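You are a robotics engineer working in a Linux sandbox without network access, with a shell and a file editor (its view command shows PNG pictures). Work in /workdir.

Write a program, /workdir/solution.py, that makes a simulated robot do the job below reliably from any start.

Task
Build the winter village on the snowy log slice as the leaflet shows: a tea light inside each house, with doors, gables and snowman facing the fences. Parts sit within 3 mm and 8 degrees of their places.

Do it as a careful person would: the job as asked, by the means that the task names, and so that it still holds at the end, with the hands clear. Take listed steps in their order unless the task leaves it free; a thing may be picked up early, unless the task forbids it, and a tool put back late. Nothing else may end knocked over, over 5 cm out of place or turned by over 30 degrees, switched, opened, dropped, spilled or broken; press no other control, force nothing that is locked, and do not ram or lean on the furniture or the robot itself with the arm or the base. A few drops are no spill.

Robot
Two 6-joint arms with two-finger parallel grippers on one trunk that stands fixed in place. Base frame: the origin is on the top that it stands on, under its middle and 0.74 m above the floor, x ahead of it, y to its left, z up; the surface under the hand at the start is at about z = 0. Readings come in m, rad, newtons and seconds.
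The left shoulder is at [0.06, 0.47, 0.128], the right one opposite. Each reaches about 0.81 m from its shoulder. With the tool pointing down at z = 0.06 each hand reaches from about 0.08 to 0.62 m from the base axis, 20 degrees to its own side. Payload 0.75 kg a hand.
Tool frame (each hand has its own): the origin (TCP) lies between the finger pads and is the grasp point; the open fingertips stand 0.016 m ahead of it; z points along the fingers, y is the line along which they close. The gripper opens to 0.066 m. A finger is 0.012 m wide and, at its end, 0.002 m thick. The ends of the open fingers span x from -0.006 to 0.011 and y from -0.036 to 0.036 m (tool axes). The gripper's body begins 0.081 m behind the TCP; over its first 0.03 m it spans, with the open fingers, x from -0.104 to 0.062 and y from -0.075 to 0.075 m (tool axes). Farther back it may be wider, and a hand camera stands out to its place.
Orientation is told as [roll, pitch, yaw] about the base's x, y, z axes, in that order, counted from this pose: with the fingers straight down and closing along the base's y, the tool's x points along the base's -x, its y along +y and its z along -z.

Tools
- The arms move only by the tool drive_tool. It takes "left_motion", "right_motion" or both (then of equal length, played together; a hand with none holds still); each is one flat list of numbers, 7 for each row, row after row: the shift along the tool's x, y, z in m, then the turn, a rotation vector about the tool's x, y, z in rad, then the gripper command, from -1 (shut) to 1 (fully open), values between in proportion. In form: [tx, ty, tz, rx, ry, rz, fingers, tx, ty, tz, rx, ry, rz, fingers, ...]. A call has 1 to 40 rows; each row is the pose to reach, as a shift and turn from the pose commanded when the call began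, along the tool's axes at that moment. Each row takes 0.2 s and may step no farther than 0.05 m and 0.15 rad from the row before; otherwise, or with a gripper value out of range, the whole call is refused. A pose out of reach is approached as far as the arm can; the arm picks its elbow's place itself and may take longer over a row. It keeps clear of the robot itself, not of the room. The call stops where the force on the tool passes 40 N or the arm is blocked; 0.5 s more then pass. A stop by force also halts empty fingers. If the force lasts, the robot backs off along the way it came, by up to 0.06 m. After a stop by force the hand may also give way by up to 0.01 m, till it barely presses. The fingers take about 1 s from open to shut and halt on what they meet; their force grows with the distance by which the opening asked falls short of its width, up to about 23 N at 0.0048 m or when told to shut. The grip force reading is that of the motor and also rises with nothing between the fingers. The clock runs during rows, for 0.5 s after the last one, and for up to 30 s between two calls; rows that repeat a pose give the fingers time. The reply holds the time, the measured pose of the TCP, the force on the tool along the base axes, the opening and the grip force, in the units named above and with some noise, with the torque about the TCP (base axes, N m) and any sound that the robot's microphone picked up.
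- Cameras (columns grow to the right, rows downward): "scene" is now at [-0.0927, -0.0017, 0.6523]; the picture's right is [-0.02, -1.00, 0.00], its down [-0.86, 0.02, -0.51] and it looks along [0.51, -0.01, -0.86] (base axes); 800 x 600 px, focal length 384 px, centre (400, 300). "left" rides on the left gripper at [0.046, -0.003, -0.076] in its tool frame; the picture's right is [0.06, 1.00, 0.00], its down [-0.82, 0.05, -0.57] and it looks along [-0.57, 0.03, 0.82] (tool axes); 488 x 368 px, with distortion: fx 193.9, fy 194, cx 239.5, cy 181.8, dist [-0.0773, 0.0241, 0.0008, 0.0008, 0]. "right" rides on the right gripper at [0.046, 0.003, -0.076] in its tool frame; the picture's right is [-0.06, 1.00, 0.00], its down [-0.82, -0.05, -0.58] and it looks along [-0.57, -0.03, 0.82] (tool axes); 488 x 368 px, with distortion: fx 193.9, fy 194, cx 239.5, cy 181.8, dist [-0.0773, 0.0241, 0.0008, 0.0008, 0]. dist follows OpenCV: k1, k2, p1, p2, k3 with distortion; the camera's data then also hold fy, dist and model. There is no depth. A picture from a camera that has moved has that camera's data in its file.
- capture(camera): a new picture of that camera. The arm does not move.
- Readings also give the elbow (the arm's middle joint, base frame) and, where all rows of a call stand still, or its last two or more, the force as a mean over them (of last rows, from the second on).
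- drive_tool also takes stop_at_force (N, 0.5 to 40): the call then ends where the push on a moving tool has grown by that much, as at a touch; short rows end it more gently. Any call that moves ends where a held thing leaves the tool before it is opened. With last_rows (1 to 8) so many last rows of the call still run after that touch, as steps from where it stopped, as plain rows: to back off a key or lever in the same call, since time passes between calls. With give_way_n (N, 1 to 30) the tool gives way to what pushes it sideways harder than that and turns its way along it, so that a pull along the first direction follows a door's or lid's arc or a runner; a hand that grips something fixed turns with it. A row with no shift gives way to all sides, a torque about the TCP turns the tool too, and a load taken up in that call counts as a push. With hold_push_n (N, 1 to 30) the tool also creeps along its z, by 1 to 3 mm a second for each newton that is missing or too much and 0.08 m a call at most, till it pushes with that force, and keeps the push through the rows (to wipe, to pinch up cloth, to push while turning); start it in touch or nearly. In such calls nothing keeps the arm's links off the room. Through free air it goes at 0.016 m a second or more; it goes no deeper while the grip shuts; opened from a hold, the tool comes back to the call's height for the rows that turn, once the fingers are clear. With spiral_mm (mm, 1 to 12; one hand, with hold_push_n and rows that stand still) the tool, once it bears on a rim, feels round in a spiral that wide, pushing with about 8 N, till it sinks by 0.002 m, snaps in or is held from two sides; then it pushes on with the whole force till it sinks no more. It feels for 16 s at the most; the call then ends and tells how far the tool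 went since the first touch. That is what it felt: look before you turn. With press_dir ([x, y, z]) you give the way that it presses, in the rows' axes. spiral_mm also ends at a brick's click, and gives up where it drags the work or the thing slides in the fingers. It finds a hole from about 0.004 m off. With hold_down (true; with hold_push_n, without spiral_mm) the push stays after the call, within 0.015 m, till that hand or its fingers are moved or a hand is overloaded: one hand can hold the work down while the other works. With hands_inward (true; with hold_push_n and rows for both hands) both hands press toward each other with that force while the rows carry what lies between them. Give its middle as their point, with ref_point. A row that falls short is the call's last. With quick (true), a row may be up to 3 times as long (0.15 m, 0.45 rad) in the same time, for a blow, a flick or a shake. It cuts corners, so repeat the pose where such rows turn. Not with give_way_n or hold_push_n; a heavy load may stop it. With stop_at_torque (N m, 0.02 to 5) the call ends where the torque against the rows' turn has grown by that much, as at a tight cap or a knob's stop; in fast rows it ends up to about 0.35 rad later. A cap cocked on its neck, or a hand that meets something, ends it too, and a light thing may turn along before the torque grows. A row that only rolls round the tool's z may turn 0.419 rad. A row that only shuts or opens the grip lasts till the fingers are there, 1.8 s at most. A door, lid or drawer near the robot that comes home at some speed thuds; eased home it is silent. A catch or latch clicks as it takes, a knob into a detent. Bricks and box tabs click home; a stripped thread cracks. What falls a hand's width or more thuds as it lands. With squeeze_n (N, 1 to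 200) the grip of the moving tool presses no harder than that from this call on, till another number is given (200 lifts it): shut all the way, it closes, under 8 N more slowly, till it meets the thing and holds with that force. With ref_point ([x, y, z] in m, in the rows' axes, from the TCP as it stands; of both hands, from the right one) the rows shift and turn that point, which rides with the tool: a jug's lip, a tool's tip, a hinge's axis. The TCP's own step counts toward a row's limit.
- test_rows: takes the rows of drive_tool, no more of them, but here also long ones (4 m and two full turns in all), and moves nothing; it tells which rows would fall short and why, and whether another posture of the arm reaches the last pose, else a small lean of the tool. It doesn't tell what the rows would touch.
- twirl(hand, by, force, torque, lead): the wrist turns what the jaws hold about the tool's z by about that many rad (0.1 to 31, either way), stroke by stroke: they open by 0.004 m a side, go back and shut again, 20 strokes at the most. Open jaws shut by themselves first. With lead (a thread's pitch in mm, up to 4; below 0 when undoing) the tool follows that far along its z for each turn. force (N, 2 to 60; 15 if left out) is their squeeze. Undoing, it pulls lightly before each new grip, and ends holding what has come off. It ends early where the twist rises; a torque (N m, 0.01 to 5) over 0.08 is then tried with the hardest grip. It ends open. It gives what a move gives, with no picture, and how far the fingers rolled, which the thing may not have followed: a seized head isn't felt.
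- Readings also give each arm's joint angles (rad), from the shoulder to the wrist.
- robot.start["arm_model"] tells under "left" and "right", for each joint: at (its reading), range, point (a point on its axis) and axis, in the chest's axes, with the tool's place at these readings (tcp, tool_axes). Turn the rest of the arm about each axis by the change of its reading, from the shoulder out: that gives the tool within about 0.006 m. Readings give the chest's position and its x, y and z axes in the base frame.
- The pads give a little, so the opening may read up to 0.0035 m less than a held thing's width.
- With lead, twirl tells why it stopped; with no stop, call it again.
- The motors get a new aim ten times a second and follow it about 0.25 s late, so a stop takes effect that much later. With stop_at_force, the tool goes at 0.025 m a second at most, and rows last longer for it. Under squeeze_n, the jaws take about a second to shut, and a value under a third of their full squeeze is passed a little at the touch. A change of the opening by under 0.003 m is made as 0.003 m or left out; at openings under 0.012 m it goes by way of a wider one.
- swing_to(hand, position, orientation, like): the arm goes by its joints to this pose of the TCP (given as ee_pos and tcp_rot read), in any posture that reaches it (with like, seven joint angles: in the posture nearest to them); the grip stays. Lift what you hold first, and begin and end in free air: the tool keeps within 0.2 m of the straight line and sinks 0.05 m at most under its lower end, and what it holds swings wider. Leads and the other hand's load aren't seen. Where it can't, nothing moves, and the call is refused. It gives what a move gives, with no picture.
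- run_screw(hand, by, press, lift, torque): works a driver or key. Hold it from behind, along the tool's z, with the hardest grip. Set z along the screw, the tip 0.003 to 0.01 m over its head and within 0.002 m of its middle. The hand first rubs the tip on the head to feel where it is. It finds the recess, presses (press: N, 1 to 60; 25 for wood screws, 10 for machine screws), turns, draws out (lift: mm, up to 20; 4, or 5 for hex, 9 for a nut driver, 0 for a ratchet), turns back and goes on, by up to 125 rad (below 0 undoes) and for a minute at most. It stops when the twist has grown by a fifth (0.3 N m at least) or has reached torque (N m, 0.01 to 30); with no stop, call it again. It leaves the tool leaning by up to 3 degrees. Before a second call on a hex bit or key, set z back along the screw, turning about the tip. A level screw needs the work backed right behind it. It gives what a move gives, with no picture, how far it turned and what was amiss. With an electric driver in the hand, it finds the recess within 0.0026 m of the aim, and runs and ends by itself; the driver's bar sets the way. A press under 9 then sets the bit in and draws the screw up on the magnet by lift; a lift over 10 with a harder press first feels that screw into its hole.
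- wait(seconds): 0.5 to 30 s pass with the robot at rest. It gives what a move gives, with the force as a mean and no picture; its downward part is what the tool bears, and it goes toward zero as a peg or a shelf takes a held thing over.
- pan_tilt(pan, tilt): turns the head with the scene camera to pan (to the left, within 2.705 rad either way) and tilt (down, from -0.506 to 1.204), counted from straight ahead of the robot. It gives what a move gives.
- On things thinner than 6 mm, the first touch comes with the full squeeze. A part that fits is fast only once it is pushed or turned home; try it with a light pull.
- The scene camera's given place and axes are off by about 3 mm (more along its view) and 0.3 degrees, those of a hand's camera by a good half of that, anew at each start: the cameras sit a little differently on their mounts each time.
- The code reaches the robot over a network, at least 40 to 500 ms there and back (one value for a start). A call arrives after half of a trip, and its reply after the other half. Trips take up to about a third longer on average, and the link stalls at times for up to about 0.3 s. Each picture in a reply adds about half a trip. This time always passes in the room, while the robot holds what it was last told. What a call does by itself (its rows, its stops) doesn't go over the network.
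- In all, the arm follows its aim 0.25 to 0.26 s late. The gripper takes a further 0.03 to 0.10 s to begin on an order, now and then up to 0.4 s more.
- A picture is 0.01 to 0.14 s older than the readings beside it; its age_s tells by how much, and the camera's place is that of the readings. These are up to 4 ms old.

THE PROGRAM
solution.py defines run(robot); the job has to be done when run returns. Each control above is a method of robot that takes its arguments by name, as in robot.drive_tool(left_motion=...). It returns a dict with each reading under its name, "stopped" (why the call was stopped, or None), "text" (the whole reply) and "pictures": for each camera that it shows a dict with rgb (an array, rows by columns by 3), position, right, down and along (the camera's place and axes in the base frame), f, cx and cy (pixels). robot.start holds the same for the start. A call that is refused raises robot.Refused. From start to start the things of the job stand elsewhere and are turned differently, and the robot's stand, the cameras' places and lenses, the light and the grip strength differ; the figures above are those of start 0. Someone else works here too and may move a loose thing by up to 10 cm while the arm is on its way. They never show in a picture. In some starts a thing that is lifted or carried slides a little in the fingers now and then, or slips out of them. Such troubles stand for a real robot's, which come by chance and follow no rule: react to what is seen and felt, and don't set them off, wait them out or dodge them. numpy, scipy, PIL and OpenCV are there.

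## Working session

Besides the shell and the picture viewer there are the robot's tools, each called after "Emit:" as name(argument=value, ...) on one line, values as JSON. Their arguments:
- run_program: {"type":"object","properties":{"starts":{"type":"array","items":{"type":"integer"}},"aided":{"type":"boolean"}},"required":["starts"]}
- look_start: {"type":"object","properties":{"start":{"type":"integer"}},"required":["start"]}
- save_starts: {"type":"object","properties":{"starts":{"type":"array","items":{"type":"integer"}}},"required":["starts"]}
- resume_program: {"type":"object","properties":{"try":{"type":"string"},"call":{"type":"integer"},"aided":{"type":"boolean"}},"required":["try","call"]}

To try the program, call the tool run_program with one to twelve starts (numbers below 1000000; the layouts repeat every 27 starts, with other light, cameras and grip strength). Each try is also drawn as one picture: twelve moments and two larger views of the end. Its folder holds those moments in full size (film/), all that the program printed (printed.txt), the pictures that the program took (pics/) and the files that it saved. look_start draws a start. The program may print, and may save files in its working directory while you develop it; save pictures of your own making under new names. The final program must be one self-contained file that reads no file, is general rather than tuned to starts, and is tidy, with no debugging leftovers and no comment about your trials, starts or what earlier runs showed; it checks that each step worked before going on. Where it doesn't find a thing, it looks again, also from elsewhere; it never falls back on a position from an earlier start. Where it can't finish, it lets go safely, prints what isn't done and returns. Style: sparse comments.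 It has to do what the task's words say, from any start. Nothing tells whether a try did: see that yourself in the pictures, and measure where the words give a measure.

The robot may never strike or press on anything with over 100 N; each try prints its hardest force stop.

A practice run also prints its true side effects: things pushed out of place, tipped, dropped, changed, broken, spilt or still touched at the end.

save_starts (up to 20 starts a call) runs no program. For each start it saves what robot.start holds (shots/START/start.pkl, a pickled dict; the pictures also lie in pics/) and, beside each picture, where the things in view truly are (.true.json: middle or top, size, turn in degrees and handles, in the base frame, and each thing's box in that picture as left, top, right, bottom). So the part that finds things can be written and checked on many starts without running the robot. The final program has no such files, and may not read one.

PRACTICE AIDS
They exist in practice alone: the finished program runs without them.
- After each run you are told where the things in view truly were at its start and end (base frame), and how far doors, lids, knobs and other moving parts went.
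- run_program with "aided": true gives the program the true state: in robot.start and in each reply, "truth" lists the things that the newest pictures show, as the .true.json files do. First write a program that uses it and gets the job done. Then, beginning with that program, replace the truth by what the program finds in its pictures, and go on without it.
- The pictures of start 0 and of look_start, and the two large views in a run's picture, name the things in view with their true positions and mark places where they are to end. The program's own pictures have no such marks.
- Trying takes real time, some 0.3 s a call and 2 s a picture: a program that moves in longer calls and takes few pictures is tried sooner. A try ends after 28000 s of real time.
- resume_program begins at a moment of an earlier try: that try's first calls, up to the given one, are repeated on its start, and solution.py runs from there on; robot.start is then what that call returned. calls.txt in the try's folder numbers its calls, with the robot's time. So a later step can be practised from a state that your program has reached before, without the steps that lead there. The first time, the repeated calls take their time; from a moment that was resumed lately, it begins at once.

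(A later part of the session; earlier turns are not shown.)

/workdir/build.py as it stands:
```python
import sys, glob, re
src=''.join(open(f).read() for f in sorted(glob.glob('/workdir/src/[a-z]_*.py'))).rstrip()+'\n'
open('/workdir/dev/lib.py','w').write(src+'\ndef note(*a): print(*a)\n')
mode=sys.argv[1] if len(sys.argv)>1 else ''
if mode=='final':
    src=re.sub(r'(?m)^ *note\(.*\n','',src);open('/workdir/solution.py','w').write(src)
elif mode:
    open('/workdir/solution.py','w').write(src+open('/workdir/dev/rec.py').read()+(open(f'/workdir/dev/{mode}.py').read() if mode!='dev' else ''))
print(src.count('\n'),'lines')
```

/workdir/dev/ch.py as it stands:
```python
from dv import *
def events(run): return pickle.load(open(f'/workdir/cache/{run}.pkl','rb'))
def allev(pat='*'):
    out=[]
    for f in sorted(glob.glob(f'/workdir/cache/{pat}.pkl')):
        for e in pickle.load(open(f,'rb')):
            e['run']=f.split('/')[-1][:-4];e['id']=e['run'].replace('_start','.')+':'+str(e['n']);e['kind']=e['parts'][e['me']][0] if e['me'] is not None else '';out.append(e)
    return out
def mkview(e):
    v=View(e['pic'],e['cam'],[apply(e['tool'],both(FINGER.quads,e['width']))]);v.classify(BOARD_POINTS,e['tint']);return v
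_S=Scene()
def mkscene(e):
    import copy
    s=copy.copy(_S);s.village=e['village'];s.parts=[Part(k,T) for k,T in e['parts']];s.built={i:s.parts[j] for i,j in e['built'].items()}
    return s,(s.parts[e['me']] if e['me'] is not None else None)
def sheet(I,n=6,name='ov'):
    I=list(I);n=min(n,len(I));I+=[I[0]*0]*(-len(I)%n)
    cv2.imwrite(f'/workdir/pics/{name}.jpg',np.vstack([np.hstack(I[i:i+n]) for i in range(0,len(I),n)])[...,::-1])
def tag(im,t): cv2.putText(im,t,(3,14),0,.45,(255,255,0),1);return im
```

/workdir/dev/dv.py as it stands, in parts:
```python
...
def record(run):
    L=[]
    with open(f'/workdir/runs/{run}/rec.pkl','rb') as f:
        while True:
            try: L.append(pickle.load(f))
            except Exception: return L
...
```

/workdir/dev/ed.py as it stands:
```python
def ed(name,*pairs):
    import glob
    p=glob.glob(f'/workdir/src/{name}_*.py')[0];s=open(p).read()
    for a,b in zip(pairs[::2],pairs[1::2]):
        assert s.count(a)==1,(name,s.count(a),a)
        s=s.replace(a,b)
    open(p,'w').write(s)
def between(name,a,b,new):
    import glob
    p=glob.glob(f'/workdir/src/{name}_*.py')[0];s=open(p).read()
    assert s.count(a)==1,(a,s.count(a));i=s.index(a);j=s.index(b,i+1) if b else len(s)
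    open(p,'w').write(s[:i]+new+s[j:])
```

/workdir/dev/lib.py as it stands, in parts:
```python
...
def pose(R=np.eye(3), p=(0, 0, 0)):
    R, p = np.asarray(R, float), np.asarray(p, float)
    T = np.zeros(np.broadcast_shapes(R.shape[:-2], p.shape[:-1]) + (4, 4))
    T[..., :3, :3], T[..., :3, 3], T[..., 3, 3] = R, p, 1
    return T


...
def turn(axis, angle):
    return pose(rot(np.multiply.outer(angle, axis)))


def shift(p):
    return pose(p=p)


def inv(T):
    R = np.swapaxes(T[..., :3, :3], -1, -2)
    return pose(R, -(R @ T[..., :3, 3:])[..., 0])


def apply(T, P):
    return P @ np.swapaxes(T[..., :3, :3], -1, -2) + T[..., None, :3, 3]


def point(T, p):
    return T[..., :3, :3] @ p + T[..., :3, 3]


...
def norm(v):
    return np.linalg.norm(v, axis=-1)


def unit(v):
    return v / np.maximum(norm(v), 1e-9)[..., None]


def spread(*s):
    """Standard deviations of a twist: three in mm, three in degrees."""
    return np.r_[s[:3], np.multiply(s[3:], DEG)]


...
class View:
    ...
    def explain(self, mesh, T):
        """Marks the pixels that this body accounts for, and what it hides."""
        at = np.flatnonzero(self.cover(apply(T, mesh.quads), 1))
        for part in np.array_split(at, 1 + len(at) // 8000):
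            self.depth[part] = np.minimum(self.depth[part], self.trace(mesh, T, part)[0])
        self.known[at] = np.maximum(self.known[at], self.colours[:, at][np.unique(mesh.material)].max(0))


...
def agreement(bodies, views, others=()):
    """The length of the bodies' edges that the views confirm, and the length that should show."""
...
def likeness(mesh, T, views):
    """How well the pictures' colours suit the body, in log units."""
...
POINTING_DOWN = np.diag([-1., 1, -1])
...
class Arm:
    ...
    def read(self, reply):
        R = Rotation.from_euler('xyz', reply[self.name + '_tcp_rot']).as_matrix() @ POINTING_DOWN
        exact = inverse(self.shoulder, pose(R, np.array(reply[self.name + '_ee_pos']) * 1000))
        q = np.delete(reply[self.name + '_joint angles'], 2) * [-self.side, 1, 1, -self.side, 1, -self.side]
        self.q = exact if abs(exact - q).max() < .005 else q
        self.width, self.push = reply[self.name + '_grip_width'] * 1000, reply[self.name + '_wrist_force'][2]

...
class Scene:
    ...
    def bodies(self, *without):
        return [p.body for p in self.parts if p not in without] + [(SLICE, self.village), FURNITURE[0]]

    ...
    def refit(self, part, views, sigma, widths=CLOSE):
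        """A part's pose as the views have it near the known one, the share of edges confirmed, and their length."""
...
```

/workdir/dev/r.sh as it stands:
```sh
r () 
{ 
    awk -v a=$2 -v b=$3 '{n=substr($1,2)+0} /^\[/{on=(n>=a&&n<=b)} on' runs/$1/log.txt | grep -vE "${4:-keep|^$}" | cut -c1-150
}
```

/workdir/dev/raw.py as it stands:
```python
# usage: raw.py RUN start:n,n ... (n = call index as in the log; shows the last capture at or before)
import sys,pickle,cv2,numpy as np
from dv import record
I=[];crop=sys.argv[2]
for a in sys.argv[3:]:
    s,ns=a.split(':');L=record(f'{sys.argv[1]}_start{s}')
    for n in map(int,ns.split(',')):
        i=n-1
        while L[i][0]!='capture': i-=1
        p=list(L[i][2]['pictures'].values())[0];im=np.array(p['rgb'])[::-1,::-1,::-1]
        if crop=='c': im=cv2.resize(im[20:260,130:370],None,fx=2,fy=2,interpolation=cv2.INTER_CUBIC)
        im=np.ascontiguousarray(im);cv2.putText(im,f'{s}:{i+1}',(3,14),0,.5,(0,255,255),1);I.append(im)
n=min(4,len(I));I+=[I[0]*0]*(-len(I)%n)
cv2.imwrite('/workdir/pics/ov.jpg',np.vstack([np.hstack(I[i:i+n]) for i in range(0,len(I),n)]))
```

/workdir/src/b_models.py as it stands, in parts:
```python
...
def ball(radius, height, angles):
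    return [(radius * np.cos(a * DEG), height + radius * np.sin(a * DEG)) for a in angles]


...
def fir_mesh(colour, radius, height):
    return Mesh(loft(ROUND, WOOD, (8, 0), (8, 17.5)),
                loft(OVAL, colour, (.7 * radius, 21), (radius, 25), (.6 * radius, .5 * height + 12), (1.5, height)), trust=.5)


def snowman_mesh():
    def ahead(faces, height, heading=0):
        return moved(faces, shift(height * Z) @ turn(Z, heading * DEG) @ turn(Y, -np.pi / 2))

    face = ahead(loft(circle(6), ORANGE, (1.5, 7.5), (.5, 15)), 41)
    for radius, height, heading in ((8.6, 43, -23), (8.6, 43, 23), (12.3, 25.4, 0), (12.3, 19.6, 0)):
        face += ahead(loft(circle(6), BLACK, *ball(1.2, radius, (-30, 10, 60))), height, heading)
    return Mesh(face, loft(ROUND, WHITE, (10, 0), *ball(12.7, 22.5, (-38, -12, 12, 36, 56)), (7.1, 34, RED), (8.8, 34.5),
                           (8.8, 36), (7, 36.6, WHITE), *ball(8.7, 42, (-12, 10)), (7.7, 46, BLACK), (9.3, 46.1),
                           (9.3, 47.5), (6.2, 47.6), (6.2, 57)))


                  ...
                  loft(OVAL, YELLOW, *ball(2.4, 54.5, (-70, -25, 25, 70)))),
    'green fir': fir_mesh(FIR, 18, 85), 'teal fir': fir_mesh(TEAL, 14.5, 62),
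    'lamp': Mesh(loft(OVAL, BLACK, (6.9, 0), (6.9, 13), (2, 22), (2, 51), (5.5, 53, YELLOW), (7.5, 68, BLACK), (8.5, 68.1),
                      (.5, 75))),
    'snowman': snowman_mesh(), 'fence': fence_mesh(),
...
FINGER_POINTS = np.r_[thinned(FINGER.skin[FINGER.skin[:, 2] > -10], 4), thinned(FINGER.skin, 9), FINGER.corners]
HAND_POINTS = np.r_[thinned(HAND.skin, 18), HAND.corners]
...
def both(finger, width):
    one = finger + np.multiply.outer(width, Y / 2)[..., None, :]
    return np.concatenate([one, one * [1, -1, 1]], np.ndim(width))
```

```bash
cd /workdir/dev; python - <<'E'
from ed import *
ed('b',"(.6 * radius, .5 * height + 12), (1.5, height)), trust=.5)","(.6 * radius, .5 * height + 12), (2, height)), trust=.5)",
"fir_mesh(FIR, 18, 85), 'teal fir': fir_mesh(TEAL, 14.5, 62)","fir_mesh(FIR, 18, 82.5), 'teal fir': fir_mesh(TEAL, 14.5, 60)",
"""(6.9, 0), (6.9, 13), (2, 22), (2, 51), (5.5, 53, YELLOW), (7.5, 68, BLACK), (8.5, 68.1),
                      (.5, 75))),""","""(7, 0), (7, 12), (2, 20), (2, 50), (5.5, 52, YELLOW), (7.8, 66.4, BLACK), (8.7, 66.5),
                      (.5, 74))),""",
"(1.5, 7.5), (.5, 15)), 41)","(1.5, 7.5), (.5, 14.5)), 40)",
"((8.6, 43, -23), (8.6, 43, 23), (12.3, 25.4, 0), (12.3, 19.6, 0))","((8.8, 42.5, -23), (8.8, 42.5, 23), (12.3, 25.5, 0), (12.4, 19, 0))",
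"""(10, 0), *ball(12.7, 22.5, (-38, -12, 12, 36, 56)), (7.1, 34, RED), (8.8, 34.5),
                           (8.8, 36), (7, 36.6, WHITE), *ball(8.7, 42, (-12, 10)), (7.7, 46, BLACK), (9.3, 46.1),
                           (9.3, 47.5), (6.2, 47.6), (6.2, 57)))""","""(9.8, 0), *ball(12.9, 22, (-38, -12, 12, 36, 54)), (7.3, 32.6, RED), (8.8, 33),
                           (8.8, 34.6), (7, 35.2, WHITE), *ball(9, 41, (-12, 10)), (7.9, 45.1, BLACK), (9.6, 45.2),
                           (9.6, 46.6), (6.2, 46.7), (6.2, 56)))""")
E
python ../build.py; cat > m10.py <<'E'
# share of look_at at the right pose, and after the part is thought elsewhere
from ch import *
lib.note=lambda *a:None
from collections import defaultdict
G=defaultdict(list);B=defaultdict(list);rng=np.random.default_rng(1)
for e in allev():
    if e['who'][0]!='look_at': continue
    v=mkview(e);s,p=mkscene(e);lean=.05 if p.upright else 2;sig=spread(2, 2, .5 if p.upright else 1.5, lean, lean, 3)
    T,share,due=s.refit(p,[v],sig);G[p.family].append(share)
    for k in range(3):
        a=rng.uniform(0,6.3);p.T=shift(np.array([np.cos(a),np.sin(a),0])*rng.uniform(8,40))@T;U,sh,due=s.refit(p,[v],sig)
        if norm(U[:3,3]-T[:3,3])>3: B[p.family].append(sh)
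for k in G: print(k,len(G[k]),np.sort(G[k])[:6],np.median(G[k]).round(2),'| wrong',np.percentile(B[k],[50,90,100]))
E
python m10.py
```

```text
1682 lines
light 30 [0.6  0.62 0.64 0.64 0.67 0.67] 0.78 | wrong [0.07 0.12 0.33]
house 33 [0.12 0.62 0.7  0.73 0.73 0.74] 0.78 | wrong [0.16 0.39 0.52]
roof 30 [0.72 0.75 0.77 0.79 0.79 0.8 ] 0.86 | wrong [0.11 0.38 0.47]
tower 10 [0.68 0.71 0.71 0.74 0.74 0.75] 0.75 | wrong [0.15 0.31 0.31]
spire 10 [0.57 0.62 0.66 0.67 0.68 0.69] 0.69 | wrong [0.1  0.19 0.21]
fir 43 [0.02 0.23 0.32 0.34 0.41 0.42] 0.5 | wrong [0.06 0.14 0.36]
lamp 12 [0.46 0.47 0.48 0.5  0.51 0.51] 0.52 | wrong [0.06 0.15 0.19]
snowman 11 [0.46 0.49 0.51 0.53 0.54 0.54] 0.54 | wrong [0.06 0.14 0.23]
fence 8 [0.49 0.55 0.56 0.58 0.61 0.61] 0.59 | wrong [0.16 0.29 0.32]
```

```bash
cd /workdir/dev; cat > m11.py <<'E'
from ch import *
lib.note=lambda *a:None
I=[]
for e in allev():
    if e['who'][0]!='look_at' or 'house' not in e['kind']: continue
    v=mkview(e);s,p=mkscene(e);lean=.05 if p.upright else 2;sig=spread(2, 2, .5 if p.upright else 1.5, lean, lean, 3)
    p.T,share,due=s.refit(p,[v],sig)
    for body in s.bodies(p)[:-2]: v.explain(*body)
    flip = shift(p.mesh.centre) @ turn(X, np.pi) @ shift(-p.mesh.centre);turns = turn(Z, np.arange(4) * np.pi / 2);turns=np.r_[turns, flip @ turns]
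    L=np.array([likeness(p.mesh,p.T@T,[v]) for T in turns]);A=np.array([agreement([(p.mesh,p.T@T)],[v],s.bodies(p))@[1,-.4] for T in turns])
    eye=unit(point(inv(p.T),v.T[:3,3])-[0,0,18])
    print(e['id'],e['kind'][:4],'door',round(-eye[0],2),(L-L[0])[1:].round().astype(int),(A-A[0])[1:].round().astype(int))
E
python m11.py
```

```text
017.0:132 red  door -0.56 [   0  405    0 -123 -123 -503 -123] [ 0 13  0 -5 -5 -8 -5]
017.0:173 red  door -0.62 [   0 1162    0 -212 -212 -823 -212] [  0  19   0 -17 -17 -19 -17]
017.0:176 red  door -0.67 [    0  1596     0  -300  -300 -1204  -300] [  0  22   0  -9  -9 -13  -9]
017.0:204 whit door -0.01 [-134    0    0  -21  -21  -21 -167] [0 0 0 0 0 0 0]
017.0:207 whit door -0.01 [-315    0    0  -74  -74  -74 -384] [ 0  0  0 11 11 11 11]
017.0:235 blue door -0.02 [0 0 0 0 0 0 0] [0 0 0 0 0 0 0]
017.0:237 blue door -0.01 [0 0 0 0 0 0 0] [0 0 0 0 0 0 0]
017.1:120 red  door 0.03 [   0    0 -380 -176 -495 -176 -176] [0 0 0 0 0 0 0]
017.1:123 red  door 0.01 [    0     0  -781  -425 -1027  -425  -425] [  0   0 -18 -21 -29 -21 -21]
017.1:152 whit door 0.01 [   0    0 -712 -337 -945 -337 -337] [  0   0 -15 -12 -18 -12 -12]
017.1:154 whit door 0.02 [    0     0 -1145  -596 -1549  -596  -596] [  0   0 -21 -17 -24 -17 -17]
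017.1:179 blue door -0.01 [0 0 0 0 0 0 0] [0 0 0 0 0 0 0]
017.1:181 blue door -0.02 [0 0 0 0 0 0 0] [0 0 0 0 0 0 0]
017.2:119 red  door 0.02 [   0    0 -320  -99 -381  -99  -99] [0 0 0 0 0 0 0]
017.2:121 red  door 0.02 [   0    0 -671 -351 -868 -351 -351] [  0   0 -12 -14 -14 -14 -14]
017.2:151 whit door 0.83 [-1698 -1499 -1499 -2084 -1791 -1791 -1953] [-33 -26 -26 -42 -37 -37 -40]
017.2:153 whit door -0.19 [  0 -58   0   4   4 -73   4] [0 0 0 0 0 0 0]
017.2:155 whit door -0.22 [   0  -88    0   -4   -4 -118   -4] [0 0 0 0 0 0 0]
017.2:183 blue door -0.01 [0 0 0 0 0 0 0] [0 0 0 0 0 0 0]
017.2:185 blue door -0.01 [0 0 0 0 0 0 0] [0 0 0 0 0 0 0]
017.3:120 red  door 0.02 [   0    0 -427 -192 -531 -192 -192] [0 0 0 0 0 0 0]
017.3:122 red  door 0.01 [   0    0 -733 -398 -965 -398 -398] [  0   0 -15 -15 -22 -15 -15]
017.3:152 whit door -0.03 [-87   0   0   0   0   0 -98] [0 0 0 0 0 0 0]
017.3:154 whit door -0.01 [-229    0    0  -33  -33  -33 -280] [0 0 0 1 1 1 1]
017.3:176 blue door 0.02 [    0     0 -2797 -1847 -3674 -1847 -1847] [  0   0 -24 -25 -34 -25 -25]
017.3:178 blue door 0.02 [    0     0 -3970 -2632 -5235 -2632 -2632] [  0   0 -29 -32 -46 -32 -32]
017.7:122 red  door 0.02 [   0    0 -350 -110 -424 -110 -110] [0 0 0 0 0 0 0]
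017.7:124 red  door 0.02 [   0    0 -737 -382 -976 -382 -382] [  0   0 -19 -22 -27 -22 -22]
017.7:147 whit door 0.77 [ -63  -57  -57 -349  -69  -69  -93] [7 9 9 1 9 9 5]
017.7:187 whit door -0.01 [ -82    0    0   -1   -1   -1 -102] [0 0 0 0 0 0 0]
017.7:189 whit door -0.03 [-195    0    0   12   12   12 -247] [ 0  0  0 13 13 13 13]
017.7:215 blue door 0.01 [    0     0 -3132 -2052 -4118 -2052 -2052] [  0   0 -23 -24 -35 -24 -24]
017.7:218 blue door 0.03 [    0     0 -4151 -2774 -5518 -2774 -2774] [  0   0 -30 -29 -44 -29 -29]
```

```bash
cd /workdir/dev; python - <<'E'
from dv import *
import re
for s in (0,1,2,3,7):
    run=f'017_start{s}';log=open(f'../runs/{run}/log.txt').read();low={int(m[1])-1+d for m in re.finditer(r'\[(\d+)\] lower',log) for d in (0,1)};F=[];G=[]
    for i,(n,k,r,dt) in enumerate(record(run)):
        if n=='drive_tool':
            a='left' if 'left_motion' in k else 'right';(G if i in low else F).append((round(float(norm(np.array(r[a+'_wrist_force']))),1),i+1))
    print(s,sorted(F)[::-1][:8],sorted(G)[::-1][:3])
E
```

```text
0 [(38.0, 131), (21.6, 515), (15.3, 514), (8.7, 392), (8.6, 115), (8.4, 344), (8.4, 322), (8.2, 172)] [(11.8, 196), (11.1, 109), (10.2, 267)]
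1 [(7.7, 248), (7.6, 580), (7.6, 26), (7.3, 307), (7.2, 304), (7.2, 262), (7.2, 176), (7.0, 488)] [(13.6, 111), (13.3, 171), (10.1, 619)]
2 [(8.2, 300), (7.7, 195), (7.5, 191), (7.3, 206), (7.1, 458), (7.0, 170), (6.9, 165), (6.8, 193)] [(11.4, 202), (11.3, 201), (10.5, 86)]
3 [(9.8, 338), (7.5, 588), (7.5, 502), (7.3, 343), (7.3, 249), (7.3, 220), (7.1, 653), (7.0, 523)] [(11.2, 168), (10.4, 84), (10.2, 296)]
7 [(7.8, 194), (7.3, 367), (7.3, 79), (7.0, 234), (7.0, 196), (7.0, 80), (6.9, 156), (6.7, 604)] [(10.7, 58), (10.4, 289), (10.4, 114)]
```

```bash
cd /workdir; source dev/r.sh; r 017_start0 496 519 "keep|village"; cd dev; python - <<'E'
from dv import *
L=record('017_start0')
for i in range(509,517):
    n,k,r,dt=L[i]
    if n=='drive_tool': print(i+1,r['right_ee_pos'],r['right_tcp_rot'],r['right_wrist_force'],r['right_torque'],r['right_grip_width'],r['right_joint angles'])
r=L[514][2];R=Rotation.from_euler('xyz', r['right_tcp_rot']).as_matrix() @ POINTING_DOWN;T=pose(R,np.array(r['right_ee_pos'])*1e3);print(T)
for P in (both(FINGER_POINTS,50.),HAND_POINTS): W=apply(T,P);i=W[:,2].argmin();print(P[i],W[i])
E
python raw.py 017 f 0:507,510,512,518
```

```text
[496] hold teal fir [-0.0 -0.1 0.1 -0.1 0.2 1.9] 0.56 [-0.1 -0.2 -0.2 -0.6 3.4 2.1] 0.58 27.70
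[496] PLAN 13 teal fir 21.62 False right 28.70 42.70 <570.6 -293.3 42.0 yaw 167.9 tilt 10.4> <403.2 -485.1 24.9 yaw -58.1 tilt 6.7>
[498] hold teal fir [-0.0 -0.1 -0.0 -0.1 0.4 1.3] 0.55 [-0.0 -0.1 0.2 -0.1 0.9 1.5] 0.54 27.70
[499] settle [-0.2 -1.4 -2.4 -0.4 0.4 -0.4] [0.0 7.3 0.0 -9.0 0.0 0.0] [-1.7 17.6 4.1 -5.6 -3.9 6.0]
[500] settle [0.9 0.3 -0.9 0.0 0.2 0.0] [0.0 2.3 0.0 0.0 0.0 0.0] [-1.8 17.6 1.7 -1.6 -2.9 -6.0]
[501] lower 2 2.00 0.58 0.80 False [411.8 -506.2]
[502] lower 1 3.50 1.85 4.70 True [411.3 -506.2]
[508] look teal fir [0.0 0.3 0.6 0.0 0.2 0.2] 0.54 55.89
[508] PLAN 13 teal fir 12.94 True right 50.00 42.00 <387.8 -480.6 24.6 yaw -63.5 tilt 55.1> <276.7 -108.3 62.2 yaw -179.7 tilt 60.1>
[510] look teal fir [-1.0 1.7 -1.5 1.2 -0.3 -0.5] 0.37 42.10
[511] settle [-1.4 -0.2 -0.9 -0.0 0.3 -0.3] [0.0 0.0 0.0 9.5 0.0 0.0] [3.6 13.5 5.2 -0.4 -3.0 0.5]
[512] look teal fir [1.8 -1.6 -1.5 2.5 0.9 -0.3] 0.49 46.00
[513] settle [3.0 0.4 -2.7 0.0 0.2 0.0] [-2.1 17.8 0.0 -36.2 0.0 34.9] [-4.0 14.7 -9.7 -3.9 -6.3 1.1]
[514] settle [0.5 -0.1 -1.3 0.2 0.6 -0.4] [0.0 6.2 0.0 -7.2 0.0 10.1] [-3.1 14.7 -4.1 -5.6 -5.3 6.0]
[515] settle [0.1 -0.2 -1.1 0.3 0.5 -0.5] [0.0 3.2 0.0 0.0 0.0 0.0] [-2.5 14.7 -2.1 -5.6 -5.2 6.0]
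[516] grip teal fir [-0.5 -0.0 -0.9 0.6 0.3 -0.3] 27.70 28
[518] hold teal fir [0.3 0.1 0.5 0.0 0.7 0.0] 0.38 [-0.4 0.0 2.4 0.5 2.7 0.8] 0.44 27.70
[518] PLAN 13 teal fir 2.87 True right 28.70 42.70 <389.2 -482.2 42.8 yaw -65.9 tilt 52.6> <277.6 -105.6 62.4 yaw 165.3 tilt 59.0>
511 [0.382, -0.486, 0.0438] [0.433, -0.878, -1.347] [1.0, 0.3, 0.8] [-0.08, -0.03, -0.09] 0.0498 [0.452, 0.089, 0.0, 2.541, -1.485, 0.89, 2.834]
513 [0.3843, -0.4857, 0.0256] [0.422, -0.833, -1.349] [-2.0, -0.5, 1.7] [-0.08, -0.01, -0.06] 0.0498 [0.426, 0.143, 0.0, 2.534, -1.518, 0.84, 2.896]
514 [0.3867, -0.4852, 0.0242] [0.432, -0.838, -1.349] [-10.5, 2.8, 10.8] [-0.02, 0.43, -0.17] 0.0503 [0.426, 0.154, 0.0, 2.532, -1.539, 0.841, 2.915]
515 [0.3871, -0.4851, 0.024] [0.429, -0.84, -1.346] [-13.5, 3.9, 16.4] [-0.09, 0.56, -0.26] 0.0505 [0.426, 0.155, 0.0, 2.532, -1.545, 0.841, 2.915]
516 [0.3877, -0.4855, 0.0215] [0.436, -0.836, -1.356] [-2.9, -0.6, 2.8] [0.02, 0.0, 0.01] 0.0277 [0.424, 0.168, 0.0, 2.531, -1.553, 0.841, 2.936]
517 [0.3876, -0.4863, 0.0433] [0.435, -0.833, -1.363] [0.0, -0.2, -2.7] [-0.01, 0.0, 0.03] 0.0277 [0.422, 0.082, 0.0, 2.519, -1.457, 0.848, 2.803]
[[  -0.15    0.82    0.56  387.1 ]
 [   0.65    0.5    -0.57 -485.1 ]
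 [  -0.74    0.28   -0.61   24.  ]
 [   0.      0.      0.      1.  ]]
[  8.  -27.   16.5] [ 373.02 -502.88    0.53]
[ 62. -22. -70.] [ 320.94 -416.14   14.21]
```

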